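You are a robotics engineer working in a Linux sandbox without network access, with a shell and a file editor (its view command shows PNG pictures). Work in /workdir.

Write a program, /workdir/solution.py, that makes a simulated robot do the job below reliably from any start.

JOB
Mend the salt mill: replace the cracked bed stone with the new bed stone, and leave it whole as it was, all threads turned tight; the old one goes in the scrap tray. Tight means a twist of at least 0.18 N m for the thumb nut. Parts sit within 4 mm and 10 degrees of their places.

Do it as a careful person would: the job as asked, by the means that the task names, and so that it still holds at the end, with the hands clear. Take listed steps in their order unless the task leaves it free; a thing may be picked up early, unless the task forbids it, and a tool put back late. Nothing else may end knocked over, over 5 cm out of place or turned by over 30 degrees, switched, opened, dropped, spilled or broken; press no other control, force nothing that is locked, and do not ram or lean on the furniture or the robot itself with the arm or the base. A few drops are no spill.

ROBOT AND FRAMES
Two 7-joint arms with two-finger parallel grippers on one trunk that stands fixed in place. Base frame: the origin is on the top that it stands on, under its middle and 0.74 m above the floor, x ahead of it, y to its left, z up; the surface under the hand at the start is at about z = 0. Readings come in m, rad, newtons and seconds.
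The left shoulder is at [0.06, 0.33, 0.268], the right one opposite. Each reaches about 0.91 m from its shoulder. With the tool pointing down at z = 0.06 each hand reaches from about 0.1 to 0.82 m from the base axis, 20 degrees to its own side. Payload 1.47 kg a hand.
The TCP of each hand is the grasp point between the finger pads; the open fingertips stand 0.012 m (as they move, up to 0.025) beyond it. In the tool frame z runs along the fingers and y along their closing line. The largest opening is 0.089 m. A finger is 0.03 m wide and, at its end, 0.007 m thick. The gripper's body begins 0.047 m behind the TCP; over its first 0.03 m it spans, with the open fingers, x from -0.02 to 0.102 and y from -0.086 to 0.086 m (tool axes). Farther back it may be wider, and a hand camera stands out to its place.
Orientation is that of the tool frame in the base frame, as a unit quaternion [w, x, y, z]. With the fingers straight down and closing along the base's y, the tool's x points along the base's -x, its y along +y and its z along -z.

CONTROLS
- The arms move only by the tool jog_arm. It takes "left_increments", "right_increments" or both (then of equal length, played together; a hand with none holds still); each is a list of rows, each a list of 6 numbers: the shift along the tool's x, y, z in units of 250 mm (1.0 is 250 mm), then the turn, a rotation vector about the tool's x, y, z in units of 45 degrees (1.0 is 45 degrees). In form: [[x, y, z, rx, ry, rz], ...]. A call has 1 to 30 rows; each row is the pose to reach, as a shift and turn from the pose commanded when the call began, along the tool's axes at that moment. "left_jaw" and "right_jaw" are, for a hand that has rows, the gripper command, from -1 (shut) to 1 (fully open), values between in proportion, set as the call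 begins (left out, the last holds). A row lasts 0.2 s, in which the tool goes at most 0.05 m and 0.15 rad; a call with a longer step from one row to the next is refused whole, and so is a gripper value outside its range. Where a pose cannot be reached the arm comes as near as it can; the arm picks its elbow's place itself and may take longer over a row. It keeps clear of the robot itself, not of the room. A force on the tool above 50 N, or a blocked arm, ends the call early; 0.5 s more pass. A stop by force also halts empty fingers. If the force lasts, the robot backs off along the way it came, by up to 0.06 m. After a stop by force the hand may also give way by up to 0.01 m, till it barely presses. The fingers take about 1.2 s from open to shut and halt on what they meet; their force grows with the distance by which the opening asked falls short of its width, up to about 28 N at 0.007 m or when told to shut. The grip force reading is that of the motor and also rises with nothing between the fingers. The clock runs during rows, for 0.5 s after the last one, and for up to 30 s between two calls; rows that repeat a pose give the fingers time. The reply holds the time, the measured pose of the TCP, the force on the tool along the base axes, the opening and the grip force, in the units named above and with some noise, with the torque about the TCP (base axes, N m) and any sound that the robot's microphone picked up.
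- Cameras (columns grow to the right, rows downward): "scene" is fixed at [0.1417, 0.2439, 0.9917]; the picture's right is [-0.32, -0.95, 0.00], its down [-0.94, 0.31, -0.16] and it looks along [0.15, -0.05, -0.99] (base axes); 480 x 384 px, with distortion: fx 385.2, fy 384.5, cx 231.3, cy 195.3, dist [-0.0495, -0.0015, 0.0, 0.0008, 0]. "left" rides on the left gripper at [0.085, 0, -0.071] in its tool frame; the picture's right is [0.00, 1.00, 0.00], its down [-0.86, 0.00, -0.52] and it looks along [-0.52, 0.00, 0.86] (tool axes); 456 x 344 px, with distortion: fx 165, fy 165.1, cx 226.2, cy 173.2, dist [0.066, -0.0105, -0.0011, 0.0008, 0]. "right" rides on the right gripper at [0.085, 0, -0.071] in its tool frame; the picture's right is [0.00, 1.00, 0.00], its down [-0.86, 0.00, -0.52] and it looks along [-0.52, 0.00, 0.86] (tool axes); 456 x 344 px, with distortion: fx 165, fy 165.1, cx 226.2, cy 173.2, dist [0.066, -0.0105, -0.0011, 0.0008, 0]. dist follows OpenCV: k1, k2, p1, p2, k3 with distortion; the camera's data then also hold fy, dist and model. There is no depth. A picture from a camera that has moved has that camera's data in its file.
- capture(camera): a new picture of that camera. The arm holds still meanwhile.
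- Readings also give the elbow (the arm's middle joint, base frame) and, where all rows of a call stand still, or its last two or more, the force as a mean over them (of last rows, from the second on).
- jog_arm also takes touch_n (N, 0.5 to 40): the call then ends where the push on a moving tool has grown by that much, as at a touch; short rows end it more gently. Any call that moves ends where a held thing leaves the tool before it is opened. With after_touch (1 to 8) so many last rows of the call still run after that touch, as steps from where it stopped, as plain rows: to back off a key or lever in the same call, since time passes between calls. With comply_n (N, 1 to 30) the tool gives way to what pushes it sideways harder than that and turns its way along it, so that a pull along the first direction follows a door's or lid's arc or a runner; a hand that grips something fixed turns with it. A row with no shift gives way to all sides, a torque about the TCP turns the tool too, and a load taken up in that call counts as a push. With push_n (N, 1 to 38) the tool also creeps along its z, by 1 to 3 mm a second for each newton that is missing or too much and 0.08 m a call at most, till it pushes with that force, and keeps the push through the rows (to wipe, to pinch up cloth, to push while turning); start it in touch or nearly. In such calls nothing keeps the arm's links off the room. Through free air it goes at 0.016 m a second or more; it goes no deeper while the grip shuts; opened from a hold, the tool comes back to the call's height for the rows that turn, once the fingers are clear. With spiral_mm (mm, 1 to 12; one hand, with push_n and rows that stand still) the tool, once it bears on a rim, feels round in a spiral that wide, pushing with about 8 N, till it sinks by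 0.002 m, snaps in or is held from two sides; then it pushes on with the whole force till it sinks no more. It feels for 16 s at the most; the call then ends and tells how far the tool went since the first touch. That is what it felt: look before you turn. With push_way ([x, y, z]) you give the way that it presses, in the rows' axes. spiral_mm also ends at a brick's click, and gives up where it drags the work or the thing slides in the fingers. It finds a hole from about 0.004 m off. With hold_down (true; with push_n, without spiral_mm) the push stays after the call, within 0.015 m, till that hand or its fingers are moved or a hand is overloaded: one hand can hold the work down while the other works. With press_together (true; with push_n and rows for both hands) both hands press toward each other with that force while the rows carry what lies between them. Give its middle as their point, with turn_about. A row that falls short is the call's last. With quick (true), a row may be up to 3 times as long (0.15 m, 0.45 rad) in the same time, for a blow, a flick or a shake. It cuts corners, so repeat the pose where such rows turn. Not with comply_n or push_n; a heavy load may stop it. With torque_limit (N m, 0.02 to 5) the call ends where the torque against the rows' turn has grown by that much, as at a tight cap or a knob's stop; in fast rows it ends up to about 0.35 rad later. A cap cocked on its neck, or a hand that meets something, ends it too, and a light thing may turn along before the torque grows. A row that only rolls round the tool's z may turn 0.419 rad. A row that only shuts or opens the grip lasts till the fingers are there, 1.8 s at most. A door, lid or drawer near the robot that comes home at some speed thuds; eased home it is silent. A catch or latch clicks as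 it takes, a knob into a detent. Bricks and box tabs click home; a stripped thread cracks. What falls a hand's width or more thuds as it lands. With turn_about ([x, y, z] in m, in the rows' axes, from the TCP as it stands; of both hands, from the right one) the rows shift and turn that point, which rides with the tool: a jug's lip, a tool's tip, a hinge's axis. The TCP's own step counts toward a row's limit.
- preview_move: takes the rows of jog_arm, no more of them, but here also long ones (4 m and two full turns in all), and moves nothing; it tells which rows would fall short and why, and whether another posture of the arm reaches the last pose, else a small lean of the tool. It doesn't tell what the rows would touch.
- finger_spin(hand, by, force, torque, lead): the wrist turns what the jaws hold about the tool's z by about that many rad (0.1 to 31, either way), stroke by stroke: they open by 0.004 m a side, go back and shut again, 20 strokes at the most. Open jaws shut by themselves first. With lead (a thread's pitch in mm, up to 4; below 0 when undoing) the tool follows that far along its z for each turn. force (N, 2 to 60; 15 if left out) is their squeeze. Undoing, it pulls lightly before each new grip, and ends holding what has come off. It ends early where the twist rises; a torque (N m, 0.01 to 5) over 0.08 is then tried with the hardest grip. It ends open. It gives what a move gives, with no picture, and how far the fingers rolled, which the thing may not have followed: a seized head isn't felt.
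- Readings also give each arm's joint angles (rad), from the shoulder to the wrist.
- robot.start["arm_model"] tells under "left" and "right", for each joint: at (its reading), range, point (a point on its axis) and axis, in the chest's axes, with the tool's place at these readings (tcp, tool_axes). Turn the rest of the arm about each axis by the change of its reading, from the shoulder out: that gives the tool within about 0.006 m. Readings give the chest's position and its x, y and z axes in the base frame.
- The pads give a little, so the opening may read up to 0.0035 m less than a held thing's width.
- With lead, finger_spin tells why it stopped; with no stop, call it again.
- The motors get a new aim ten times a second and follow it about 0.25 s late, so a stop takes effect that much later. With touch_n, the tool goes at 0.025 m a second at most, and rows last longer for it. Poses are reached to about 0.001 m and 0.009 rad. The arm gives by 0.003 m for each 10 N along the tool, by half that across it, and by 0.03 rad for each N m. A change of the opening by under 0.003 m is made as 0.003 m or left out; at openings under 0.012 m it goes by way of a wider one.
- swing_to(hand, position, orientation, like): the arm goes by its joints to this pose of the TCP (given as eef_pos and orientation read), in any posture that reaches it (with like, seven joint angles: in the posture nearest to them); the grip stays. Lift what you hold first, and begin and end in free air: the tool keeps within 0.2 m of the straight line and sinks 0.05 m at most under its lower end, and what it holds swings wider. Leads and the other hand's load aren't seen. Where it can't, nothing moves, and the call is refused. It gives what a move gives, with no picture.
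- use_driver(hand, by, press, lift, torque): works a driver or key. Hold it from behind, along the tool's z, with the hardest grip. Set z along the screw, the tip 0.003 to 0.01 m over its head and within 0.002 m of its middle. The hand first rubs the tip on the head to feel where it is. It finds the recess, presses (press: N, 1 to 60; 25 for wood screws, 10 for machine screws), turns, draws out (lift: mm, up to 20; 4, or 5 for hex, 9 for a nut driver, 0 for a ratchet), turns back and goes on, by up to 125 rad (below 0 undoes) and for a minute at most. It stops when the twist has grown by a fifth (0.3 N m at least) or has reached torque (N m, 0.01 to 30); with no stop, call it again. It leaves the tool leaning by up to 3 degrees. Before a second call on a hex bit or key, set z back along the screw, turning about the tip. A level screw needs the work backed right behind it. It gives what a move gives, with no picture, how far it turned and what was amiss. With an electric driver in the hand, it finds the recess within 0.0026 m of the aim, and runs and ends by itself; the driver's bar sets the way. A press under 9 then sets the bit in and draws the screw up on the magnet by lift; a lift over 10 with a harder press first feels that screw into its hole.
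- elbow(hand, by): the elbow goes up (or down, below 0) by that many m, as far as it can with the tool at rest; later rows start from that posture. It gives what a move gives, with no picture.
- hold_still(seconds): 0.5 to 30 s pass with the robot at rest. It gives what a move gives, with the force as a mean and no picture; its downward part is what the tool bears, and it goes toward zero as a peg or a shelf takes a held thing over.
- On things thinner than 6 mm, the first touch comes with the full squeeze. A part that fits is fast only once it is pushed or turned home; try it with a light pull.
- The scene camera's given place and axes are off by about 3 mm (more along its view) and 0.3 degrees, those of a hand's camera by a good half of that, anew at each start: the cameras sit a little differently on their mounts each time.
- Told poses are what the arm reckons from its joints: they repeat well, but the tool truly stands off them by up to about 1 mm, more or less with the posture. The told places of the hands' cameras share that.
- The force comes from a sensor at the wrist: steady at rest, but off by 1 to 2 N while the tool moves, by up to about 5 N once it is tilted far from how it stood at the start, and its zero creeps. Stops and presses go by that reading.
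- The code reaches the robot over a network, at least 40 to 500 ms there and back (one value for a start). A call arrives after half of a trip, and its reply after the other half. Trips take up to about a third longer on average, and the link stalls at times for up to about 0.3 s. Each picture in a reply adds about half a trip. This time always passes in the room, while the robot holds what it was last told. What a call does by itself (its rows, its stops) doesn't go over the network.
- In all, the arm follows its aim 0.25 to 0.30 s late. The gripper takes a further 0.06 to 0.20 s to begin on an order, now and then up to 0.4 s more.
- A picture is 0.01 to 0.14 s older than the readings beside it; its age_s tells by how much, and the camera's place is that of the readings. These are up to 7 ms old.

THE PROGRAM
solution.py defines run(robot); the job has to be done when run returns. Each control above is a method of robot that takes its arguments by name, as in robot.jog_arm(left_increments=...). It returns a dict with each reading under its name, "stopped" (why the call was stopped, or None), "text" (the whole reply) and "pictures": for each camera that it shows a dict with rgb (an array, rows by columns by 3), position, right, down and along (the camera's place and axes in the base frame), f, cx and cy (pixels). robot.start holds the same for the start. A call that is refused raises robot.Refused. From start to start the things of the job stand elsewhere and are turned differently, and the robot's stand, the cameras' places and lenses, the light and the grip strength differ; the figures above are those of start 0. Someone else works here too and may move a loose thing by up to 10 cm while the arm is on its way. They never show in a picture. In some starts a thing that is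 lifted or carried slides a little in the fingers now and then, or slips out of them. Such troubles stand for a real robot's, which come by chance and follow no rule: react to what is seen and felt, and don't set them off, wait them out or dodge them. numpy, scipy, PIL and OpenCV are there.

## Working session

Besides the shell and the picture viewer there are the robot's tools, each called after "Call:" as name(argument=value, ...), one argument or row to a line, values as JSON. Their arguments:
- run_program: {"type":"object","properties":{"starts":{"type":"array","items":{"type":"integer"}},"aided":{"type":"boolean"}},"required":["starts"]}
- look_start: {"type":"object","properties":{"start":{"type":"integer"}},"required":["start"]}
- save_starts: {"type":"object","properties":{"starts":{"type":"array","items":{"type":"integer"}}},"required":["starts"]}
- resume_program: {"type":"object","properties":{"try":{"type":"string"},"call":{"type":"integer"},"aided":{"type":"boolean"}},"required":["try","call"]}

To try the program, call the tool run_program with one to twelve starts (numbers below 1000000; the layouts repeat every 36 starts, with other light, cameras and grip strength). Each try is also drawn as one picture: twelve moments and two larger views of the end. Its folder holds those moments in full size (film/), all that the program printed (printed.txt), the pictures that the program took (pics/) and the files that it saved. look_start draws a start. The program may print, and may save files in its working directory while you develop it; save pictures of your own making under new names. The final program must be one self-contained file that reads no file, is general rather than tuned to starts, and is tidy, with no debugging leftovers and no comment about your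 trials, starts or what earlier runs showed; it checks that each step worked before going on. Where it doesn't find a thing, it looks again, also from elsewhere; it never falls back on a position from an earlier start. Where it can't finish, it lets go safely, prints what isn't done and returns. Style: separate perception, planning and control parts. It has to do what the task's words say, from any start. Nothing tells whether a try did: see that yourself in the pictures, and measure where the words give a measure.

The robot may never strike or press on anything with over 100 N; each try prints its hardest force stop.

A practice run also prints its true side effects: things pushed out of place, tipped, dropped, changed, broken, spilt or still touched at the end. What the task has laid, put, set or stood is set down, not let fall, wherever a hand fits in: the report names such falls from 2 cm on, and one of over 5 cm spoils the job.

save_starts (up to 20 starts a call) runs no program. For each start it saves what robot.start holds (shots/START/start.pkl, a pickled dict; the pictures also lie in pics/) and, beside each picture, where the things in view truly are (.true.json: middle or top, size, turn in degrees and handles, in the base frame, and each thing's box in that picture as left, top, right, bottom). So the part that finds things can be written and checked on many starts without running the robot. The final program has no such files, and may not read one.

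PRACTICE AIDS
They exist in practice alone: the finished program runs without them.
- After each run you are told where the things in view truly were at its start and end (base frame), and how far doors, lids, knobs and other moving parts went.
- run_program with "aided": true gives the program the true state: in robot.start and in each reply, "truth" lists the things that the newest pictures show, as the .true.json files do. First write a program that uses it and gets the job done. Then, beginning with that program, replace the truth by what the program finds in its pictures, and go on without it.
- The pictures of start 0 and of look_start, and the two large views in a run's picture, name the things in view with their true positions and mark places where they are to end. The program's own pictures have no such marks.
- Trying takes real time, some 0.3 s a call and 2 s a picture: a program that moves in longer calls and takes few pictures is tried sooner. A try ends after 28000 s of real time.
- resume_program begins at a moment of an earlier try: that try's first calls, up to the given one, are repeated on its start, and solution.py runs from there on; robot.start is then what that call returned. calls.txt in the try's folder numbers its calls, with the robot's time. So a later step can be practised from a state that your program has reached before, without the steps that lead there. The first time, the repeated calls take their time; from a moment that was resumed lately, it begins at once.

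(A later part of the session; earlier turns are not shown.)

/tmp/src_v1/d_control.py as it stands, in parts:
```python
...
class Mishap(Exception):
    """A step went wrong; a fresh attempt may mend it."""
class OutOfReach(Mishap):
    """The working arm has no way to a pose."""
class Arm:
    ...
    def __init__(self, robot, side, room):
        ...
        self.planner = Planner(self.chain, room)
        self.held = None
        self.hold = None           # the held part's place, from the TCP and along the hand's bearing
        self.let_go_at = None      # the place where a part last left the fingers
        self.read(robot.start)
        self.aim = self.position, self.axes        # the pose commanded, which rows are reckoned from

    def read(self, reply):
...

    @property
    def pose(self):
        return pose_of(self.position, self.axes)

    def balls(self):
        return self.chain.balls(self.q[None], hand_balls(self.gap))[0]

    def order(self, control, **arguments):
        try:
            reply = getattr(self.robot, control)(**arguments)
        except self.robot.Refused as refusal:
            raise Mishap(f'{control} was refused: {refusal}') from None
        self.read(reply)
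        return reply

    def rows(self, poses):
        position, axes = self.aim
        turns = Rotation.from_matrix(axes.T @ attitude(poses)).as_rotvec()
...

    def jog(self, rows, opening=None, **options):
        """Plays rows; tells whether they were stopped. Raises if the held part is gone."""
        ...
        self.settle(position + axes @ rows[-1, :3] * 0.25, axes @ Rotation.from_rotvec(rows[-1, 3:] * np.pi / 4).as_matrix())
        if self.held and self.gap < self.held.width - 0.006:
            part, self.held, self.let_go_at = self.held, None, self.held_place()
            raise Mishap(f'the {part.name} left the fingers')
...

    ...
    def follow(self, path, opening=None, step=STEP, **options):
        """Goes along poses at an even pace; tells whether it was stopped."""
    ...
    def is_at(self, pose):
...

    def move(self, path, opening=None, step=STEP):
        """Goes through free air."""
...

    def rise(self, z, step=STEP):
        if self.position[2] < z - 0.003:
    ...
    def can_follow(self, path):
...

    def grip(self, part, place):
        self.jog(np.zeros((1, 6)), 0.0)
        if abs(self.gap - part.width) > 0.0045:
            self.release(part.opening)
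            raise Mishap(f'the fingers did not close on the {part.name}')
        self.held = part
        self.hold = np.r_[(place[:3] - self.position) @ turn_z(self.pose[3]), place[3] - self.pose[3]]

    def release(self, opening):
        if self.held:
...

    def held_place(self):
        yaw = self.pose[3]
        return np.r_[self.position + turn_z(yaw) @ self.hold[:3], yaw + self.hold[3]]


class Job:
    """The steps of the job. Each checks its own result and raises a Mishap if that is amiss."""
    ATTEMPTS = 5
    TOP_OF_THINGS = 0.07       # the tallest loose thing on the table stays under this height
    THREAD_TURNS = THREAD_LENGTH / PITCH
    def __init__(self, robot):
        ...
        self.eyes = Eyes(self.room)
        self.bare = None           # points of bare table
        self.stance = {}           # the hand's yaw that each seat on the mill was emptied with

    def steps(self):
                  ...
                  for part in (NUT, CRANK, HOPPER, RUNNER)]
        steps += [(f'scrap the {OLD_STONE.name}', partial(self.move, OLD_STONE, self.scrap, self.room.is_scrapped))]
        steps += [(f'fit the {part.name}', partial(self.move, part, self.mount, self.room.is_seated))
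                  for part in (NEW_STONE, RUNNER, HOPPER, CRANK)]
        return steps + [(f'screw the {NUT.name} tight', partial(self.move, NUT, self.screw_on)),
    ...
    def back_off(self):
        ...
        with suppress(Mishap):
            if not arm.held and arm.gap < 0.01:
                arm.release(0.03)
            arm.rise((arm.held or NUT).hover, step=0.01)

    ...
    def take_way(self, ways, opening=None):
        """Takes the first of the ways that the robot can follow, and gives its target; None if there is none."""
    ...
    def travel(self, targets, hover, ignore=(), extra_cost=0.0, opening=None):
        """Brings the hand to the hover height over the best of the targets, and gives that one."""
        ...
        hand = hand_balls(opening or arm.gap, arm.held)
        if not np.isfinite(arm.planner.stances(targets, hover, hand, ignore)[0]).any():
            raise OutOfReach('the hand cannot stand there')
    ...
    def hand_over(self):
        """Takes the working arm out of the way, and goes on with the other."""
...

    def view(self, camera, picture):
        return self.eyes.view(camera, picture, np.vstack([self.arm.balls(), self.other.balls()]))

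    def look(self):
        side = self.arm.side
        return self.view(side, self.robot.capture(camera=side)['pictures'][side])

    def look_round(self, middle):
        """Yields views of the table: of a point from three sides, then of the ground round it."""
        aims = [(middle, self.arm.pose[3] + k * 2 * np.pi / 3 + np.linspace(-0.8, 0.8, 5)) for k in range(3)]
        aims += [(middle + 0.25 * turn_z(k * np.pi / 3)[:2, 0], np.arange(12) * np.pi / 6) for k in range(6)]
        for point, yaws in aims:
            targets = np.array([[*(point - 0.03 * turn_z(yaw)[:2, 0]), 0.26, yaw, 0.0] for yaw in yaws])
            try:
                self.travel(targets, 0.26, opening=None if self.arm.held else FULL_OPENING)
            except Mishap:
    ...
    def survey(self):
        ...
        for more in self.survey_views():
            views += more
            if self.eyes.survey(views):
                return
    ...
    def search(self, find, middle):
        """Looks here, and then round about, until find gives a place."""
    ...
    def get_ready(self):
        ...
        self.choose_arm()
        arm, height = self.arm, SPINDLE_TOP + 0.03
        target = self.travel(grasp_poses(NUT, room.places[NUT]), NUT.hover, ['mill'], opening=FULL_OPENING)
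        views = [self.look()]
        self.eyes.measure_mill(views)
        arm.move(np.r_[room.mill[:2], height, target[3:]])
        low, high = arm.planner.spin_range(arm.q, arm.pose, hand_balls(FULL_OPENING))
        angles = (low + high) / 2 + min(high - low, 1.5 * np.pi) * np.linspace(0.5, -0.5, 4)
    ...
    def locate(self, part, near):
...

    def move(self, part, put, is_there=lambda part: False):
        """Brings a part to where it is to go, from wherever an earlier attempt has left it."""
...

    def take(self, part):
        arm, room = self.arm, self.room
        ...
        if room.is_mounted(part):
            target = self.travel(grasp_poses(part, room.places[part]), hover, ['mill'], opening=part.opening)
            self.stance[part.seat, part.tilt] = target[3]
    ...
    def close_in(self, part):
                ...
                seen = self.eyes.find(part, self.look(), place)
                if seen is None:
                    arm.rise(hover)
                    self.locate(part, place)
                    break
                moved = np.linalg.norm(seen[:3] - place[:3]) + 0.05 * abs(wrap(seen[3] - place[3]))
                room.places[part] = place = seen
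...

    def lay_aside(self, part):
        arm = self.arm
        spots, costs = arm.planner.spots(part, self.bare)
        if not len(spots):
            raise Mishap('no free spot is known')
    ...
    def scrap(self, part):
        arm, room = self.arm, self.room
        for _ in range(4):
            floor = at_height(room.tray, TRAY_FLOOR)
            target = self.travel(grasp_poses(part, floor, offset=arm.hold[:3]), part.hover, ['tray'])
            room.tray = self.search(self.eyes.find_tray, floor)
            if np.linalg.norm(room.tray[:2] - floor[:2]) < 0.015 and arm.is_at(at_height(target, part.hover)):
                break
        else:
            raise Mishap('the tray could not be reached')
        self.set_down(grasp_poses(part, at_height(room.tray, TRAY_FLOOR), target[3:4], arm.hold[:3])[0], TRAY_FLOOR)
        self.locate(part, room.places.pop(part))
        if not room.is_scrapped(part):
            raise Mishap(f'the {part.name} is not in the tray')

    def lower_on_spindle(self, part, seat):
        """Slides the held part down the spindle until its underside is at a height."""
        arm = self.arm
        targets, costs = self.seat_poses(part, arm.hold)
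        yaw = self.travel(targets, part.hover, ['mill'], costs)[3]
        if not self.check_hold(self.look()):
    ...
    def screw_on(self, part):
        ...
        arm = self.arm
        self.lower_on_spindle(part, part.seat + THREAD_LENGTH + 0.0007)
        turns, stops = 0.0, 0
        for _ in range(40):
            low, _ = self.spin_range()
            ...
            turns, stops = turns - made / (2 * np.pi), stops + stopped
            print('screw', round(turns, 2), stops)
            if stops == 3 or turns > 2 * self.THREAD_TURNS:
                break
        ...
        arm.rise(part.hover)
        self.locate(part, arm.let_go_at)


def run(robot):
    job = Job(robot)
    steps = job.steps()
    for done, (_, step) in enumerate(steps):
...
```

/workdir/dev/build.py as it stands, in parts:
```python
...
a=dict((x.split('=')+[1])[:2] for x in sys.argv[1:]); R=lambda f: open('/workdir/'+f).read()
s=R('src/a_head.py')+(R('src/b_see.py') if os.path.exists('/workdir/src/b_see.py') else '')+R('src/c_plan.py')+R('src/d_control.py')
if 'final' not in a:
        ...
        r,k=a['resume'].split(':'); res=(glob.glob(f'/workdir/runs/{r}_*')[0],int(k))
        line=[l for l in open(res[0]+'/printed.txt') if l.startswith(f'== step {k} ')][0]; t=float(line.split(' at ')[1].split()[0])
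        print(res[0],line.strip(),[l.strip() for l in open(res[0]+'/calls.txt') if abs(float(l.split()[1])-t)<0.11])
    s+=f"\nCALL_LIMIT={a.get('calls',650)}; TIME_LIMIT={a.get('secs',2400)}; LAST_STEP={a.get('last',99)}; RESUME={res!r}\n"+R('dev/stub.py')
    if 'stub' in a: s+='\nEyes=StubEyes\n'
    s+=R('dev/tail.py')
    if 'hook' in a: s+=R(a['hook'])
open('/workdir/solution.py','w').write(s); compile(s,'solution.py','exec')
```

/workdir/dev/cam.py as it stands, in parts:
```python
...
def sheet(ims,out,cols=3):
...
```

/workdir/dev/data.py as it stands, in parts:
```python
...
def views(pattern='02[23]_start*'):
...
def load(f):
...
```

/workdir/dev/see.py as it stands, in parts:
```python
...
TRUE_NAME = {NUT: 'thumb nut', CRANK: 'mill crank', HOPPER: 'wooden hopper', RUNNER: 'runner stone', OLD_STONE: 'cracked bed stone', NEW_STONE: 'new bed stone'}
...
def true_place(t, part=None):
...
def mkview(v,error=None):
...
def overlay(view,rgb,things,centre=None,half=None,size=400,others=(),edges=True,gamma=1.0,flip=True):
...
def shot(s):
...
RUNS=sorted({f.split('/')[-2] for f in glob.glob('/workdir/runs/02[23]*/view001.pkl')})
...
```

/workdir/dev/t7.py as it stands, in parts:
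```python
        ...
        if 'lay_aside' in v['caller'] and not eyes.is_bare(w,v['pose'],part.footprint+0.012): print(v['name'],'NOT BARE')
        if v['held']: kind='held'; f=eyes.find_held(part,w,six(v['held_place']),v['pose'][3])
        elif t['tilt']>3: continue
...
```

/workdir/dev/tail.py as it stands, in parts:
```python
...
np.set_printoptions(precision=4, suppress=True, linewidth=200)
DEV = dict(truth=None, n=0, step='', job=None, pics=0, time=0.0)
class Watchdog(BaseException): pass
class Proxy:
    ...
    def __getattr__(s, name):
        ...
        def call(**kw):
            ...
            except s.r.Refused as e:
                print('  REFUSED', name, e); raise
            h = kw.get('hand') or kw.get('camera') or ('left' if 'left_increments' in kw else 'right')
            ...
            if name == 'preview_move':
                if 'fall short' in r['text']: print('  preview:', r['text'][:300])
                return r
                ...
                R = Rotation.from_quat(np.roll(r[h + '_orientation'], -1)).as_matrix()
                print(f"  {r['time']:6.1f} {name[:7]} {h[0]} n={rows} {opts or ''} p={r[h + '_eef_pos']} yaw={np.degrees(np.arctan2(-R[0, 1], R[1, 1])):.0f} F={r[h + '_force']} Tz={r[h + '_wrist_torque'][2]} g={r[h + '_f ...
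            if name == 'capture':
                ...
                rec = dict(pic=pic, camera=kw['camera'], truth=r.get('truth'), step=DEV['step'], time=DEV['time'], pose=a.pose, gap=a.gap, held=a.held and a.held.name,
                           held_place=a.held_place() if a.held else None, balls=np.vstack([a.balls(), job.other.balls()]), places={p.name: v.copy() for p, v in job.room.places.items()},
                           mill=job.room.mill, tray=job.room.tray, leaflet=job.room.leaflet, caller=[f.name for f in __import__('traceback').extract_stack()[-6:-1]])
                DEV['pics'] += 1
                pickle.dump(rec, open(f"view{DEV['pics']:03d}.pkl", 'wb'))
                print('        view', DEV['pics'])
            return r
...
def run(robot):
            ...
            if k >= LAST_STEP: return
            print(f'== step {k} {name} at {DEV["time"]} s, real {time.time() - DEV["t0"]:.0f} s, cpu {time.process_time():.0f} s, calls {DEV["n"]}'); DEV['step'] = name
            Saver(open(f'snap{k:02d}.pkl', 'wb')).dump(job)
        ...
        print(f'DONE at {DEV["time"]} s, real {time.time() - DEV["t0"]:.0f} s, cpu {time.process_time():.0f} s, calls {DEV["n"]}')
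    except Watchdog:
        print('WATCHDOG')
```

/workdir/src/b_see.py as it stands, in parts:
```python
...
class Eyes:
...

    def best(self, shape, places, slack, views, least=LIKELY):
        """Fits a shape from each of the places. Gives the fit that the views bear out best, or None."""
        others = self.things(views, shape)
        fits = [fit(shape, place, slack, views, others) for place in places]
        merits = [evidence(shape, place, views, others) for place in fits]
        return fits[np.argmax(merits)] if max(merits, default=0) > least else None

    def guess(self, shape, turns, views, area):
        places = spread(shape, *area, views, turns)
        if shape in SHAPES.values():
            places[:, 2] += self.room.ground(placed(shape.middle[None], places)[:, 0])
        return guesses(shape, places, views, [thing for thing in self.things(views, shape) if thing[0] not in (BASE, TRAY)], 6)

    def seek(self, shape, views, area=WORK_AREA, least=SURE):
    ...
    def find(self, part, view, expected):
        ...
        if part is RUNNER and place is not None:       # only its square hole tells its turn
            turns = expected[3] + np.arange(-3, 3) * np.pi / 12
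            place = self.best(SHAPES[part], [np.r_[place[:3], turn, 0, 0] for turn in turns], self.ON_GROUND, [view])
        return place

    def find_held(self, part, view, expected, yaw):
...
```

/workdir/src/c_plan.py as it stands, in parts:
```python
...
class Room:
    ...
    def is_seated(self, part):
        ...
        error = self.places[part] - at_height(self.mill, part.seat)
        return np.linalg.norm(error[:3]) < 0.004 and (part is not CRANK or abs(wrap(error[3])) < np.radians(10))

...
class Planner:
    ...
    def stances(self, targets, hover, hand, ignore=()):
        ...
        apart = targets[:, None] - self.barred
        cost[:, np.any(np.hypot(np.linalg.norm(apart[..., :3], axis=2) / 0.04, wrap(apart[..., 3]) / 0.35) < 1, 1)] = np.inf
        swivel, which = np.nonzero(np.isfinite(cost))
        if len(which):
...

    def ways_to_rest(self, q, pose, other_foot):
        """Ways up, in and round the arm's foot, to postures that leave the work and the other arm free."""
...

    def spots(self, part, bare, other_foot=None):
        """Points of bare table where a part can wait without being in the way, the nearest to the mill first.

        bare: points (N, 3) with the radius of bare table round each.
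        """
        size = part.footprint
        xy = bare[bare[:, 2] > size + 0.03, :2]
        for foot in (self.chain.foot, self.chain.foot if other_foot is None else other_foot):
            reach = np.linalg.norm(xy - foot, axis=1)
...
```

```bash
cd /workdir; export OMP_NUM_THREADS=1 OPENBLAS_NUM_THREADS=1; cat > dev/t8.py <<'E'
exec(open('/workdir/dev/t7.py').read().split("if __name__")[0])
ims=[]; rng=np.random.default_rng(0)
for run in RUNS:
    V=list(views(run)); err,r,m,W,C=calibrate(V)
    for v in V:
        for part in (RUNNER,HOPPER):
            if part.name not in v['step'] or v['held'] or TRUE_NAME[part] not in v['T']: continue
            t=v['T'][TRUE_NAME[part]]; tp=true_place(t,part)
            if tp[2]>0.01 or t['tilt']>3: continue
            w=mkview(v,err); eyes=Eyes(room_of(v,r)); sh=SHAPES[part]; o=eyes.things([w],sh)
            if part is HOPPER:
                e=evidence(sh,fit(sh,tp,Eyes.ON_GROUND,[w],o),[w],o); print('hop',round(e,2),end=' ')
                if e>0.62: continue
                ims.append(overlay(w,v['pic']['rgb'],[(sh,tp)],tp[:3]+[0,0,0.03],0.07,300)); ims.append(overlay(w,(np.dstack([w.likeness('beech')]*3)*255).astype(np.uint8),[],tp[:3]+[0,0,0.03],0.07,300))
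            else:
                F=[fit(sh,tp+[0,0,0,a,0,0],Eyes.ON_GROUND,[w],o) for a in np.arange(-3,3)*np.pi/12]
                print(v['name'],round(v['pose'][2],2),[(int(np.degrees((f-tp)[3])),round(float(evidence(sh,f,[w],o)),3)) for f in F])
                if len(ims)<8: ims.append(overlay(w,v['pic']['rgb'],[],tp[:3]+[0,0,0.02],0.04,300))
sheet(ims,'dev/v.png',4)
E
python3 dev/t8.py
```

```text
022_start23/view016 0.17 [(-44, 0.7), (-29, 0.735), (-13, 0.761), (0, 0.777), (13, 0.754), (29, 0.721)]
022_start23/view017 0.06 [(-45, 0.708), (-28, 0.723), (-11, 0.774), (-1, 0.803), (13, 0.752), (30, 0.723)]
hop 0.78 hop 0.66 023_start12/view021 0.17 [(-44, 0.758), (-29, 0.769), (-12, 0.804), (0, 0.826), (13, 0.798), (29, 0.76)]
023_start12/view022 0.06 [(-44, 0.683), (-30, 0.692), (-8, 0.773), (0, 0.799), (9, 0.771), (29, 0.69)]
hop 0.78 hop 0.86 hop 0.8 hop 0.71 023_start16/view016 0.17 [(-44, 0.682), (-30, 0.701), (-13, 0.749), (0, 0.768), (13, 0.748), (29, 0.704)]
023_start16/view017 0.06 [(-44, 0.682), (-29, 0.703), (-12, 0.74), (0, 0.754), (11, 0.713), (28, 0.671)]
hop 0.78 hop 0.72 023_start26/view016 0.17 [(-45, 0.73), (-29, 0.743), (-13, 0.783), (0, 0.802), (14, 0.784), (29, 0.741)]
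023_start26/view017 0.06 [(-45, 0.693), (-29, 0.709), (-10, 0.759), (0, 0.795), (9, 0.778), (27, 0.711)]
023_start26/view018 0.17 [(-45, 0.699), (-29, 0.729), (-14, 0.771), (0, 0.775), (13, 0.759), (29, 0.715)]
023_start26/view019 0.06 [(-47, 0.719), (-28, 0.72), (-12, 0.755), (0, 0.797), (13, 0.769), (28, 0.739)]
hop 0.83 hop 0.76 023_start30/view016 0.17 [(-45, 0.662), (-29, 0.676), (-14, 0.706), (0, 0.716), (14, 0.704), (29, 0.672)]
023_start30/view017 0.06 [(-44, 0.64), (-29, 0.656), (-11, 0.684), (0, 0.712), (11, 0.696), (29, 0.65)]
hop 0.75 hop 0.66 023_start35/view016 0.17 [(-45, 0.648), (-29, 0.671), (-14, 0.699), (0, 0.713), (14, 0.684), (29, 0.665)]
023_start35/view017 0.06 [(-44, 0.631), (-28, 0.655), (-13, 0.685), (0, 0.707), (12, 0.677), (28, 0.639)]
hop 0.74 hop 0.64 023_start4/view016 0.17 [(-44, 0.704), (-29, 0.724), (-14, 0.746), (0, 0.765), (14, 0.747), (29, 0.714)]
023_start4/view017 0.06 [(-44, 0.663), (-29, 0.682), (-12, 0.714), (0, 0.738), (13, 0.722), (29, 0.676)]
hop 0.76 hop 0.68 023_start9/view016 0.17 [(-44, 0.754), (-29, 0.775), (-13, 0.791), (0, 0.802), (13, 0.798), (29, 0.77)]
023_start9/view017 0.06 [(-45, 0.697), (-29, 0.709), (-12, 0.746), (0, 0.777), (12, 0.744), (30, 0.704)]
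hop 0.84 hop 0.74 
```

View /workdir/dev/v.png

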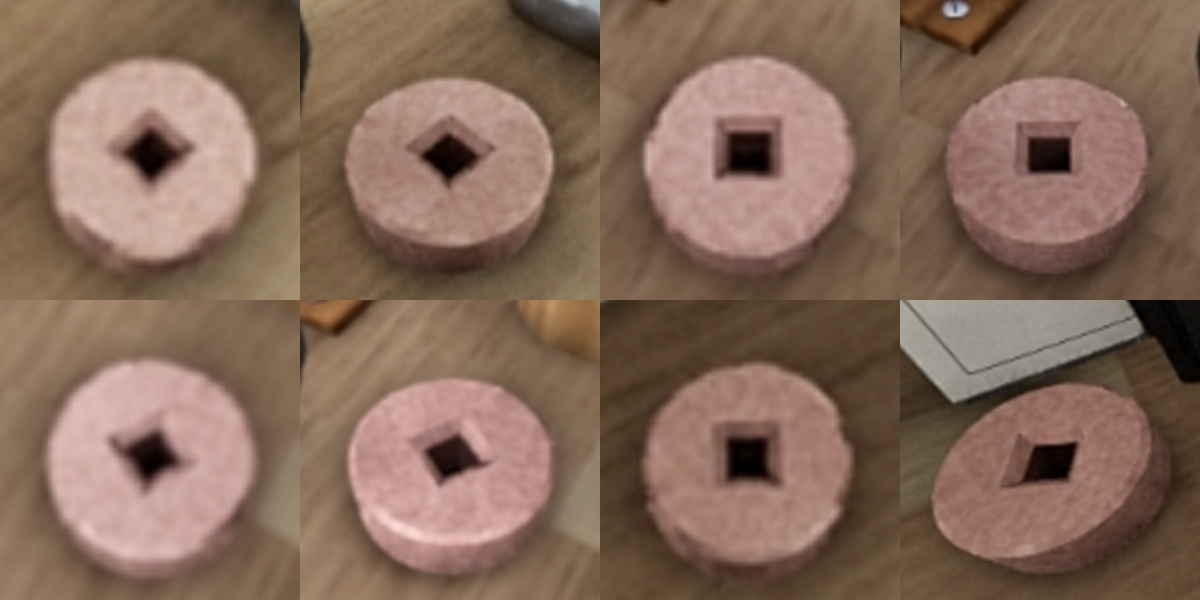

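```bash
cd /workdir; export OMP_NUM_THREADS=1 OPENBLAS_NUM_THREADS=1; sed -i 's|turns = expected\[3\] + np.arange(-3, 3) \* np.pi / 12|turns = expected[3] + np.radians(np.arange(-45, 45, 3))|' src/b_see.py; cat > dev/t8.py <<'E'
exec(open('/workdir/dev/t7.py').read().split("if __name__")[0])
ims=[]; rng=np.random.default_rng(0)
for name in sys.argv[1:]:
    v=load(name); V=list(views(name.split('/')[0])); err,r,m,W,C=calibrate(V)
    w=mkview(v,err); eyes=Eyes(room_of(v,r)); tp=true_place(v['T']['wooden hopper'],HOPPER); sh=SHAPES[HOPPER]; o=eyes.things([w],sh)
    G=list(eyes.guess(sh,yaws(1),[w],(tp,0.16))); F=[fit(sh,g,Eyes.ON_GROUND,[w],o) for g in G]
    print(name,'true',round(evidence(sh,tp,[w],o),2),w.resemblance(sh,tp[None],w.mask(o)).round(2), 'fit true',((fit(sh,tp,Eyes.ON_GROUND,[w],o)-tp)[:4]*[1000,1000,1000,57]).round(0))
    for g,f in list(zip(G,F))[:3]: print('   ',((g-tp)[:4]*[1000,1000,1000,57]).round(0),w.resemblance(sh,g[None],w.mask(o)).round(2),((f-tp)[:4]*[1000,1000,1000,57]).round(0),round(evidence(sh,f,[w],o),2))
    c=tp[:3]+[0,0,0.03]
    ims.append(overlay(w,v['pic']['rgb'],[(sh,tp)],c,0.08,330))
    ims.append(overlay(w,(np.dstack([w.likeness('beech')]*3)*w.mask(o)[...,None]*255).astype(np.uint8),[(sh,g) for g in G[:1]],c,0.08,330))
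sheet(ims,'dev/v.png',4)
E
python3 dev/t8.py 023_start35/view021 023_start35/view020 023_start30/view021 023_start16/view021
```

```text
023_start35/view021 true 0.64 [0.59] fit true [ 1. -0.  0.  0.]
    [  1.  -0.  -1. 207.] [0.6] [  0.  -0.  -1. 207.] 0.64
    [  0.   2.  -1. 141.] [0.56] [  0.  -0.  -1. 141.] 0.65
    [-22.   5.  -1. 128.] [0.28] [-20.   6.  -1. 128.] 0.21
023_start35/view020 true 0.73 [0.56] fit true [ 1. -0.  0.  0.]
    [  1.   0.  -1. 221.] [0.61] [  1.  -0.  -1. 220.] 0.74
    [ -6.   2.  -1. 145.] [0.46] [ -3.   1.  -1. 145.] 0.62
023_start30/view021 true 0.6 [0.57] fit true [-1. -0.  0.  0.]
    [-0. -0. -1. 27.] [0.63] [-1. -0. -1. 29.] 0.67
    [ -1.   7.  -1. -42.] [0.59] [ -0.   4.  -1. -43.] 0.51
    [ -31.   27.   -1. -186.] [0.19] [ -31.   26.   -1. -186.] 0.19
023_start16/view021 true 0.68 [0.58] fit true [1. 1. 0. 0.]
    [ -5.  -1.  -1. 352.] [0.53] [ -3.  -1.  -1. 352.] 0.52
    [  4.  -2.  -1. 169.] [0.5] [  4.  -1.  -1. 167.] 0.49
    [-43.  51.  -1.  79.] [0.11] [-43.  51.  -1.  79.] 0.18
```

View /workdir/dev/v.png

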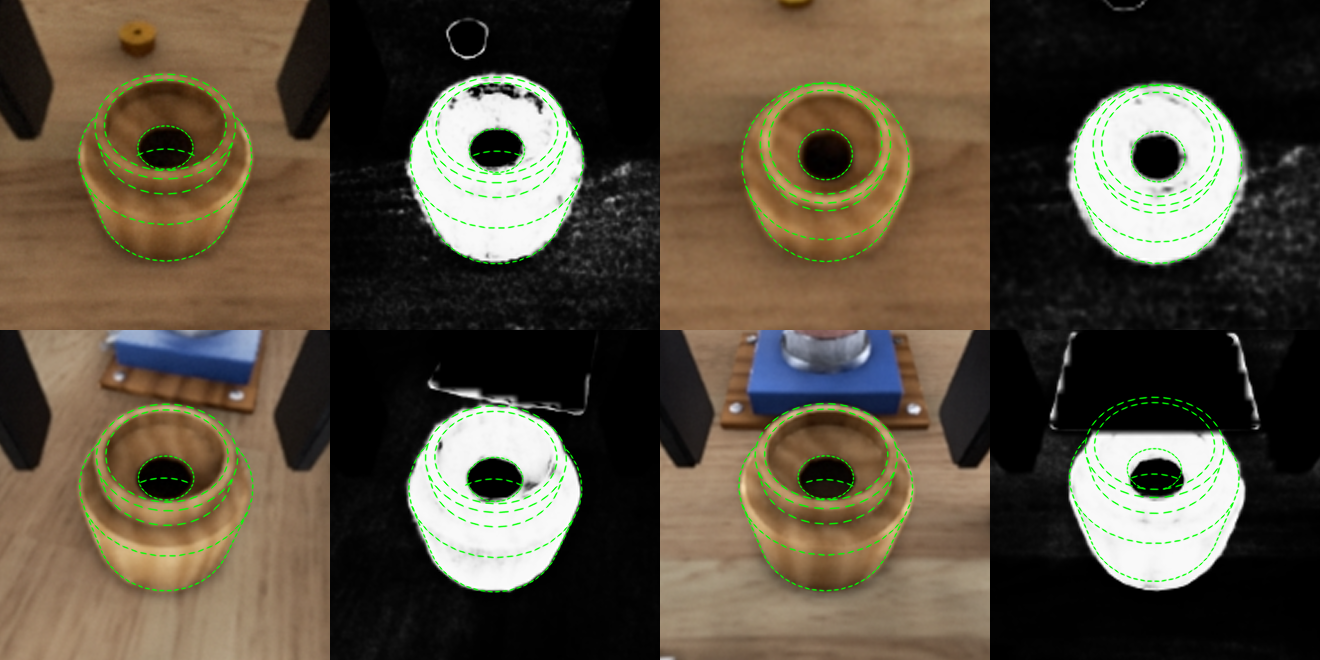

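```bash
cd /workdir; export OMP_NUM_THREADS=1 OPENBLAS_NUM_THREADS=1; python3 - <<'E'
s=open('src/b_see.py').read()
old=s[s.index("    def best(self, shape"):s.index("    def guess(self, shape")]
new='''    def best(self, shape, places, slack, views, least=LIKELY):
        """Fits a shape from each of the places, then from round the best. Gives the fit that is borne out best, or None."""
        others, nudges = self.things(views, shape), slack[slack.any(1)] / 2
        for _ in range(2):
            fits = [fit(shape, place, slack, views, others) for place in places]
            merits = [evidence(shape, place, views, others) for place in fits]
            if max(merits, default=0) < least / 2:
                return None
            best = fits[np.argmax(merits)]
            places = [best, *(best + nudges), *(best - nudges)]
        return best if max(merits) > least else None

'''
s=s.replace(old,new)
s=s.replace('''            place = self.best(SHAPES[part], [np.r_[place[:3], turn, 0, 0] for turn in turns], self.ON_GROUND, [view])
        return place
''','''            return self.best(SHAPES[part], [np.r_[place[:3], turn, 0, 0] for turn in turns], self.ON_GROUND, [view])
        return place if place is None or part.fits else np.r_[place[:3], expected[3], 0, 0]
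''')
open('src/b_see.py','w').write(s)
E
time python3 dev/t7.py 2>&1 | grep -v " held " | tail -20; ls runs/023_start4 | grep -v -E "view|snap"; python3 - <<'E'
import glob,json,numpy as np
for s in range(36):
    T={}
    for f in glob.glob(f'/workdir/shots/{s}/pics/*.true.json'): T.update({t['name']:t for t in json.load(open(f))['things']})
    n=T.get('new bed stone'); tr=T.get('scrap tray')
    o=[(k,t['size'],n and round(float(np.linalg.norm(np.subtract(t['centre'],n['centre'])[:2])),2),tr and round(float(np.linalg.norm(np.subtract(t['centre'],tr['centre'])[:2])),2)) for k,t in T.items() if not any(w in k for w in ('stone','hopper','crank','nut','tray','leaflet','mill'))]
    if o: print(s,o)
E
```

```text
023_start16/view015 on new bed stone tilt 0 (array([1.017, 0.305, 2.956]), array([0., 0.]))
023_start26/view021 on runner stone tilt 0 (array([-2.25 ,  1.308,  1.589]), array([0., 0.]))
023_start30/view015 on new bed stone tilt 0 (array([0.314, 0.358, 4.276]), array([0., 0.]))
023_start35/view015 on new bed stone tilt 0 (array([-0.322, -0.72 ,  2.968]), array([0., 0.]))
cracked  moved 9 [ 0.2 -0.4  0.   0.   0.3] [0.7 0.5 0.  0.  0.1]
crank moved 17 [ 0.2  0.4 -0.   0.   0.5] [0.5 0.5 0.  0.2 0.1]
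hopper moved 18 [-0.   0.3 -0.5  0.   0.3] [0.6 0.5 0.  0.  0. ]
hopper on 7 [ 0.  -0.3 -0.2  0.   0.2] [0.4 0.7 0.3 0.  0. ]
new bed  moved 26 [ 0.1  0.3  0.  -0.   0.3] [0.7 0.8 0.  0.  0. ]
new bed  on 5 [ 0.1 -0.6  0.8 -0.   0.2] [0.6 0.5 1.6 0.  0. ]
runner s moved 18 [-0.5  0.4  0.   0.1  0.8] [0.8 0.6 0.  2.7 0. ]
runner s on 7 [ 0.1 -0.2  0.2  0.2  0.2] [0.7 0.7 0.9 1.2 0. ]
thumb nu moved 18 [0.  0.2 0.  0.  0.2] [0.5 0.7 0.  0.  0. ]
thumb nu on 6 [-0.2 -0.1  0.7 -0.   0.2] [0.3 0.8 0.4 0.  0. ]
calls.txt
film
film.png
pics
printed.txt
solution.py
start.pkl
real	0m57.769s
user	0m57.505s
sys	0m0.271s
Traceback (most recent call last):
  File "<stdin>", line 6, in <module>
KeyError: 'centre'
```

```bash
cd /workdir; python3 - <<'E'
import glob,json,numpy as np
seen=set()
for s in range(36):
    T={}
    for f in glob.glob(f'/workdir/shots/{s}/pics/*.true.json'): T.update({t['name']:t for t in json.load(open(f))['things']})
    if s==0: print([(k,list(t)) for k,t in T.items() if 'centre' not in t], list(T))
    n=T.get('new bed stone'); tr=T.get('scrap tray'); m=T.get('thumb nut')
    d=lambda t,n: n and round(float(np.linalg.norm(np.subtract(t['centre'],n['centre'])[:2])),2)
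    o=[(k,t['size'][0],t['size'][2],d(t,n),d(t,tr),d(t,m)) for k,t in T.items() if 'centre' in t and not any(w in k for w in ('stone','hopper','crank','nut','tray','leaflet','mill'))]
    if o: print(s,o)
E
```

```text
[('scrap', ['name', 'top', 'size', 'yaw'])] ['new bed stone', 'runner stone', 'wooden hopper', 'mill crank', 'thumb nut', 'scrap', 'leaflet', 'scrap tray']
2 [('salt crock', 0.116, 0.118, 0.52, 0.72, 0.39)]
3 [('salt crock', 0.116, 0.118, 0.57, 0.69, 0.39)]
5 [('salt crock', 0.116, 0.118, 0.59, 0.62, 0.39)]
6 [('salt crock', 0.116, 0.118, 0.53, 0.7, 0.39)]
7 [('salt crock', 0.116, 0.118, 0.69, 0.63, 0.39)]
9 [('salt crock', 0.116, 0.118, 0.52, 0.74, 0.39)]
12 [('salt crock', 0.116, 0.118, 0.57, None, 0.39)]
13 [('salt crock', 0.116, 0.118, 0.5, 0.72, 0.39)]
14 [('salt crock', 0.116, 0.118, 0.67, 0.76, 0.39)]
15 [('salt crock', 0.116, 0.118, 0.52, 0.66, 0.39)]
16 [('salt crock', 0.116, 0.118, 0.54, 0.55, 0.39), ('herb crock', 0.116, 0.118, 0.63, 0.45, 0.64)]
17 [('salt crock', 0.116, 0.118, 0.59, 0.73, 0.39)]
18 [('salt crock', 0.116, 0.118, 0.49, 0.65, 0.39)]
19 [('salt crock', 0.116, 0.118, 0.6, 0.75, 0.39)]
21 [('herb crock', 0.116, 0.118, 0.43, 0.26, 0.64)]
22 [('salt crock', 0.116, 0.118, 0.56, 0.77, 0.39)]
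24 [('salt crock', 0.116, 0.118, 0.52, 0.71, 0.39)]
29 [('salt crock', 0.116, 0.118, 0.32, 0.57, 0.39)]
30 [('salt crock', 0.116, 0.118, 0.6, 0.67, 0.39)]
32 [('salt crock', 0.116, 0.118, 0.5, 0.71, 0.39), ('herb crock', 0.116, 0.118, 0.51, 0.38, 0.64)]
```

```bash
cd /workdir; export OMP_NUM_THREADS=1 OPENBLAS_NUM_THREADS=1; python3 - <<'E'
s=open('src/d_control.py').read()
def rep(a,b,n=1):
    global s
    assert s.count(a)>=1,a
    s=s.replace(a,b) if n==0 else s.replace(a,b,n)
def span(a,b,new):
    global s
    i=s.index(a); j=s.index(b,i); s=s[:i]+new+s[j:]
rep('''        self.held = None
        self.hold = None           # the held part's place, from the TCP and along the hand's bearing
''','''        self.held = None
        self.grasp = None          # the held part's position and axes in the tool's frame
        self.width = None          # of the held part between the pads
''')
rep('''    def balls(self):
        return self.chain''','''    @property
    def held_place(self):
        position, axes = self.grasp
        return place_of(self.position + self.axes @ position, self.axes @ axes)

    @held_place.setter
    def held_place(self, place):
        self.grasp = (place[:3] - self.position) @ self.axes, self.axes.T @ axes_of(place)

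    @property
    def hold(self):
        """The held part's position and yaw, from the TCP and along the hand's bearing."""
        place, yaw = self.held_place, self.pose[3]
        return np.r_[(place[:3] - self.position) @ turn_z(yaw), place[3] - yaw]

    def balls(self):
        return self.chain''')
rep('self.gap < self.held.width - 0.006','self.gap < self.width - 0.005')
span('    def held_place(self):\n        yaw = self.pose[3]\n        return np.r_[self.position + turn_z','\nclass Job','')
s=s.replace('held_place()','held_place')
span('    def move(self, path, opening=None','    def rise(self','''    def arrive(self, pose):
        """Makes up for any lag at the end of a move. The planner is told of a pose that can't be reached."""
        if not self.is_at(pose) and (self.follow(pose, step=0.02) or not self.is_at(pose)):
            self.planner.bar(pose)
            raise Mishap('the arm fell short of a pose')

    def move(self, path, opening=None, step=STEP):
        """Goes through free air."""
        if self.follow(path, opening, step):
            raise Mishap('the arm was stopped on its way')
        self.arrive(np.atleast_2d(path)[-1])

    def feel(self, pose, force=4.0):
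        """Goes gently toward a pose; tells whether it touched something."""
        touched = self.follow(pose, step=0.005, touch_n=force)
        if not touched and np.linalg.norm(self.position - pose[:3]) > 0.006:
            self.planner.bar(pose)
            raise Mishap('the arm fell short of a pose')
        return touched

''')
span('    def grip(self, part, place):','    def release(','''    def grip(self, part, place):
        self.jog(np.zeros((1, 6)), 0.0)
        if abs(self.gap - part.width) > 0.0045:
            self.release(part.opening)
            raise Mishap(f'the fingers did not close on the {part.name}')
        self.held, self.width, self.held_place = part, self.gap, place
        self.grasp[0][1] = 0.0     # the fingers have centred it

''')
rep('    ATTEMPTS = 5\n','    ATTEMPTS = 7\n')
rep('''        self.bare = None           # points of bare table
''','''        self.fitter = None         # the arm that has measured the mill, and so does all work on it
        self.bare = None           # points of bare table
''')
rep("self.scrap, self.room.is_scrapped))]","self.scrap))]")
rep('''partial(self.move, part, self.mount, self.room.is_seated))
                  for part in''','''partial(self.move, part, self.mount)) for part in''')
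rep('''            if not arm.held and arm.gap < 0.01:
                arm.release(0.03)
''','''            if arm.held in self.room.places or not arm.held and arm.gap < 0.01:
                arm.release(NUT.opening)
''')
span('        if not np.isfinite(arm.planner.stances(targets','    def ways_to_rest','''        for _ in range(4):
            if not np.isfinite(arm.planner.stances(targets, hover, hand, ignore)[0]).any():
                break
            target = self.take_way(arm.planner.ways(arm.q, arm.pose, targets, hover, hand, ignore, extra_cost), opening)
            if target is None:
                self.take_way(arm.planner.detours(arm.q, arm.pose, targets[0], hand))
                continue
            if not arm.is_at(at_height(target, hover)):
                arm.move(at_height(target, hover))
            if arm.can_follow(target[None]):
                return target
            arm.planner.bar(target)
        raise OutOfReach(f'the {arm.side} arm has no clear way to where it is needed')

''')
span('    def view(self, camera','    def look(self)','''    def view(self, camera, picture):
        balls = np.vstack([self.arm.balls(), self.other.balls(), self.room.fixed_balls()])
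        hand = held = None
        for arm in (self.arm, self.other):
            if arm.side == camera:
                hand = fingers(arm.gap), place_of(arm.position, arm.axes)
                held = arm.held and (SHAPES[arm.held], arm.held_place)
        return View(picture, self.eyes.errors[camera], balls, hand, held)

''')
rep('''            targets = np.array([[*(point - 0.03 * turn_z(yaw)[:2, 0]), 0.26, yaw, 0.0] for yaw in yaws])
            try:
                self.travel(targets, 0.26, opening''','''            height = 0.38 if self.room.leaflet is None else 0.26
            targets = np.array([[*(point - 0.03 * turn_z(yaw)[:2, 0]), height, yaw, 0.0] for yaw in yaws])
            try:
                self.travel(targets, height, opening''')
rep('''            views += more
            if self.eyes.survey(views):''','''            views += more
            if self.eyes.survey(views[-3:]):''')
span('        arm, height = self.arm, SPINDLE_TOP + 0.03','        low, high = arm.planner.spin_range','''        self.fitter = arm = self.arm
        self.travel(grasp_poses(NUT, room.places[NUT]), NUT.hover, ['mill'], opening=FULL_OPENING)
        self.eyes.put_mill(self.search(lambda view: self.eyes.seek(MILL, [view]), room.mill))
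        target = self.travel(grasp_poses(NUT, room.places[NUT]), NUT.hover, ['mill'])
        views = [self.look()]
        arm.move(at_height(target, SPINDLE_TOP + 0.03))
''')
rep('self.eyes.measure_mill(views)','self.eyes.calibrate(views)')
span('    def move(self, part, put','    def take(self, part)','''    def move(self, part, put):
        """Brings a part to where it is to go, from wherever an earlier attempt has left it."""
        try:
            if not self.arm.held:
                if part not in self.room.places:
                    self.arm.release(FULL_OPENING)
                    self.locate(part, self.arm.let_go_at)
                self.take(part)
            put(part)
        except OutOfReach:
            if self.arm.held:
                self.lay_aside(part, for_other_arm=True)
            self.hand_over()
            raise

    def go_to_mill(self, targets, hover, extra_cost=0.0, opening=None):
        if self.arm is not self.fitter:
            raise OutOfReach(f'the {self.fitter.side} arm has to do the work on the mill')
        return self.travel(targets, hover, ['mill'], extra_cost, opening)

''')
rep("self.travel(grasp_poses(part, room.places[part]), hover, ['mill'], opening=part.opening)","self.go_to_mill(grasp_poses(part, room.places[part]), hover, opening=part.opening)")
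rep("self.travel(targets, part.hover, ['mill'], costs)[3]","self.go_to_mill(targets, part.hover, costs)[3]")
rep('''        if seen is None:
            return False
        arm.hold = np.r_[(seen[:3] - arm.position) @ turn_z(arm.pose[3]), seen[3] - arm.pose[3]]
        return True
''','''        if seen is not None:
            arm.held_place = seen
        return seen is not None
''')
rep('''        self.room.places[part] = at_height(arm.held_place, floor)
''','''        self.room.places[part] = np.r_[arm.held_place[:2], floor, arm.held_place[3], 0, 0]
''')
rep('''    def lay_aside(self, part):
        arm = self.arm
        spots, costs = arm.planner.spots(part, self.bare)
''','''    def lay_aside(self, part, for_other_arm=False):
        arm = self.arm
        spots, costs = arm.planner.spots(part, self.bare, (self.other if for_other_arm else self.fitter).chain.foot)
''')
rep("self.search(self.eyes.find_tray, floor)","self.search(lambda view: self.eyes.follow(TRAY, [view], room.tray), floor)")
rep('''        self.lower_on_spindle(part, part.seat + THREAD_LENGTH + 0.0007)
''','''        self.lower_on_spindle(part, part.seat + THREAD_LENGTH + 0.0007)
        self.room.places[part] = at_height(self.room.mill, part.seat + THREAD_LENGTH)
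''')
rep('''            print('screw', round(turns, 2), stops)
''','''            self.room.places[part][2] = part.seat + PITCH * max(self.THREAD_TURNS - turns, 0)
''')
rep('''        self.locate(part, arm.let_go_at)


def run''','''        self.locate(part, arm.let_go_at)
        if not self.room.is_seated(part):
            raise Mishap(f'the {part.name} is not on its seat')


def run''')
open('src/d_control.py','w').write(s)

s=open('src/c_plan.py').read()
rep('''        cost[:, np.any(np.hypot(np.linalg.norm(apart[..., :3], axis=2) / 0.04, wrap(apart[..., 3]) / 0.35) < 1, 1)] = np.inf
''','''        failures = np.sum(np.hypot(np.linalg.norm(apart[..., :2], axis=2) / 0.03, wrap(apart[..., 3]) / 0.35) < 1, 1)
        cost += np.where(failures < 2, 5.0 * failures, np.inf)
''')
rep('''        return np.linalg.norm(error[:3]) < 0.004 and (part is not CRANK or abs(wrap(error[3])) < np.radians(10))''',
'''        return abs(error[2]) < 0.006 and (part is not CRANK or abs(wrap(error[3])) < np.radians(10))''')
rep('''    def spots(self, part, bare, other_foot=None):''','''    def spots(self, part, bare, taker_foot):''')
rep('''        bare: points (N, 3) with the radius of bare table round each.
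''','''        bare: points (N, 3) with the radius of bare table round each. taker_foot: of the arm that will fetch it.
''')
rep('(self.chain.foot, self.chain.foot if other_foot is None else other_foot)','(self.chain.foot, taker_foot)')
open('src/c_plan.py','w').write(s)

s=open('dev/tail.py').read()
rep("DEV = dict(truth","""_print = print
LOG = open('log.txt', 'w') if not globals().get('FAKE') else None
def log(*a):
    if LOG: _print(*a, file=LOG, flush=True)
    else: _print(*a)
def print(*a):
    if LOG: log(*a)
    _print(f"[{DEV['step'][:14]} {DEV['time']:.0f}]", *a)
DEV = dict(truth""")
rep("print('  REFUSED'","log('  REFUSED'"); rep("print('  preview:'","log('  preview:'"); rep('print(f"  {r[','log(f"  {r['); rep("print('        view'","log('        view'"); rep("print(f'== step","log(f'== step")
rep("a.held_place()","a.held_place"); rep("mill=job.room.mill,","error=job.eyes.errors[kw['camera']].copy(), mill=job.room.mill,")
rep("def run(robot):","""def logged(cls, name):
    f = getattr(cls, name)
    def g(self, *a, **k):
        t0 = time.process_time(); r = f(self, *a, **k)
        log(f'      {name}', *[x.name for x in a if isinstance(x, Part)], '->', r if r is None or isinstance(r, (bool, np.bool_)) else np.r_[np.round(r[:3] * 1000, 1), np.round(np.degrees(r[3:]), 1)].tolist(), f'ev {DEV.get("ev", 0):.2f} {time.process_time() - t0:.1f}s'); DEV['ev'] = 0
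        return r
    setattr(cls, name, g)
_evidence = evidence
def evidence(*a):
    e = _evidence(*a); DEV['ev'] = max(DEV.get('ev', 0), e); return e
for _n in ('seek', 'find', 'find_held', 'calibrate', 'is_bare', 'find_fallen'):
    if hasattr(Eyes, _n): logged(Eyes, _n)
def run(robot):""")
rep("    except Watchdog:\n        print('WATCHDOG')","    except Watchdog:\n        print('WATCHDOG')\n    except Exception:\n        print(__import__('traceback').format_exc()[-900:])")
open('dev/tail.py','w').write(s)
s=open('dev/build.py').read()
rep("res[0]+'/printed.txt'","res[0]+'/log.txt'"); rep("""+R('dev/stub.py')
    if 'stub' in a: s+='\\nEyes=StubEyes\\n'
""","""
    if 'stub' in a: s+=R('dev/stub.py')+'\\nEyes=StubEyes\\n'
""")
open('dev/build.py','w').write(s)
E
sed -i 's/printed.txt/log.txt/' dev/log.sh
cat > dev/t9.py <<'E'
exec(open('/workdir/dev/t7.py').read().split("if __name__")[0])
for run in RUNS:
    V=list(views(run)); err,r,m,W,C=calibrate(V); room=room_of(C[0],r); eyes=Eyes(room)
    st=pickle.load(open(f'/workdir/runs/{run}/start.pkl','rb')); ch={s:Chain(st['arm_model'][s],np.array(st['chest position'])) for s in('left','right')}; room.feet=[c.foot for c in ch.values()]
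    for w in W: w.balls=np.vstack([w.balls,room.fixed_balls()])
    b=eyes.bare_table(W); P=Planner(ch[C[0]['camera']],room); out=[]
    for p in (NUT,CRANK,HOPPER,RUNNER):
        xy,c=P.spots(p,b,P.chain.foot); sh,_=P.spots(p,b,ch['left' if C[0]['camera']=='right' else 'right'].foot); out.append((len(xy),len(sh),round(float(c[0]),1) if len(c) else None))
        if len(xy): room.places[p]=np.r_[xy[0],0,0,0,0]
    print(run,out)
E
python3 dev/t9.py; python3 dev/build.py
```

```text
022_start23 [(30, 23, 2.8), (7, 2, 5.0), (10, 2, 5.1), (18, 9, 4.2)]
022_start26 [(18, 8, 3.0), (2, 0, 6.3), (3, 3, 4.7), (6, 2, 4.1)]
023_start12 [(30, 22, 1.4), (9, 2, 3.1), (9, 1, 5.2), (11, 4, 3.0)]
023_start16 [(30, 30, 1.3), (19, 15, 1.9), (21, 17, 2.4), (26, 16, 2.5)]
023_start26 [(19, 9, 3.0), (2, 0, 6.3), (3, 3, 4.6), (6, 2, 4.1)]
023_start30 [(30, 22, 1.4), (19, 6, 1.8), (18, 7, 2.3), (24, 12, 2.3)]
023_start31 [(30, 27, 1.4), (14, 11, 2.2), (12, 9, 2.7), (16, 7, 3.3)]
023_start35 [(30, 15, 1.4), (19, 0, 2.1), (26, 3, 2.1), (30, 7, 2.2)]
023_start4 [(26, 16, 2.4), (4, 1, 4.6), (4, 0, 5.8), (3, 1, 4.6)]
023_start9 [(30, 17, 2.1), (24, 4, 2.5), (23, 5, 2.5), (30, 11, 3.3)]
```

```bash
cd /workdir; export OMP_NUM_THREADS=1 OPENBLAS_NUM_THREADS=1; cat > dev/t9.py <<'E'
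exec(open('/workdir/dev/t7.py').read().split("if __name__")[0])
ims=[]
for run in RUNS:
    V=list(views(run)); err,r,m,W,C=calibrate(V); room=room_of(C[0],r); eyes=Eyes(room)
    st=pickle.load(open(f'/workdir/runs/{run}/start.pkl','rb')); ch={s:Chain(st['arm_model'][s],np.array(st['chest position'])) for s in('left','right')}; room.feet=[c.foot for c in ch.values()]
    for w in W: w.balls=np.vstack([w.balls,room.fixed_balls()])
    W=W+shot(int(run.split('start')[1]))[2]
    b=eyes.bare_table(W); P=Planner(ch[C[0]['camera']],room); out=[]
    pts,br=eyes.bareness(W,room.mill,0.6)
    im=np.dstack([np.nan_to_num(br)*255]*3); im[np.isnan(br)]=(0,0,150); im=cv2.resize(im.astype(np.uint8),(400,400),interpolation=cv2.INTER_NEAREST)
    for p in (NUT,CRANK,HOPPER,RUNNER):
        xy,c=P.spots(p,b,P.chain.foot); sh,_=P.spots(p,b,ch['left' if C[0]['camera']=='right' else 'right'].foot); out.append((len(xy),len(sh),round(float(c[0]),1) if len(c) else None))
        if len(xy): room.places[p]=np.r_[xy[0],0,0,0,0]; u=((xy[0]-room.mill[:2]+0.6)/0.003).astype(int); cv2.circle(im,(int(u[1]),int(u[0])),int(p.footprint/0.003),(255,0,0),1)
    print(run,out); ims.append(im[::-1,::-1])
sheet(ims[1:],'dev/v.png',3)
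E
python3 dev/t9.py
```

```text
022_start23 [(30, 30, 2.8), (12, 4, 4.6), (15, 6, 4.5), (26, 14, 4.1)]
022_start26 [(30, 23, 3.0), (13, 5, 4.9), (20, 6, 4.7), (24, 7, 4.1)]
023_start12 [(30, 30, 1.4), (22, 12, 3.1), (27, 13, 3.9), (29, 11, 3.0)]
023_start16 [(30, 30, 1.3), (29, 18, 1.9), (30, 20, 2.4), (30, 22, 2.5)]
023_start26 [(30, 23, 3.0), (13, 5, 4.9), (20, 6, 4.6), (24, 7, 4.1)]
023_start30 [(30, 30, 1.4), (30, 22, 1.6), (30, 27, 1.9), (30, 30, 2.3)]
023_start31 [(30, 30, 1.4), (30, 25, 2.2), (30, 24, 2.4), (30, 18, 2.9)]
023_start35 [(30, 16, 1.4), (30, 0, 1.7), (30, 5, 2.1), (30, 9, 2.3)]
023_start4 [(30, 30, 2.4), (18, 7, 4.3), (26, 10, 4.0), (30, 11, 3.7)]
023_start9 [(30, 30, 1.4), (30, 17, 2.3), (30, 23, 2.5), (30, 30, 3.0)]
```

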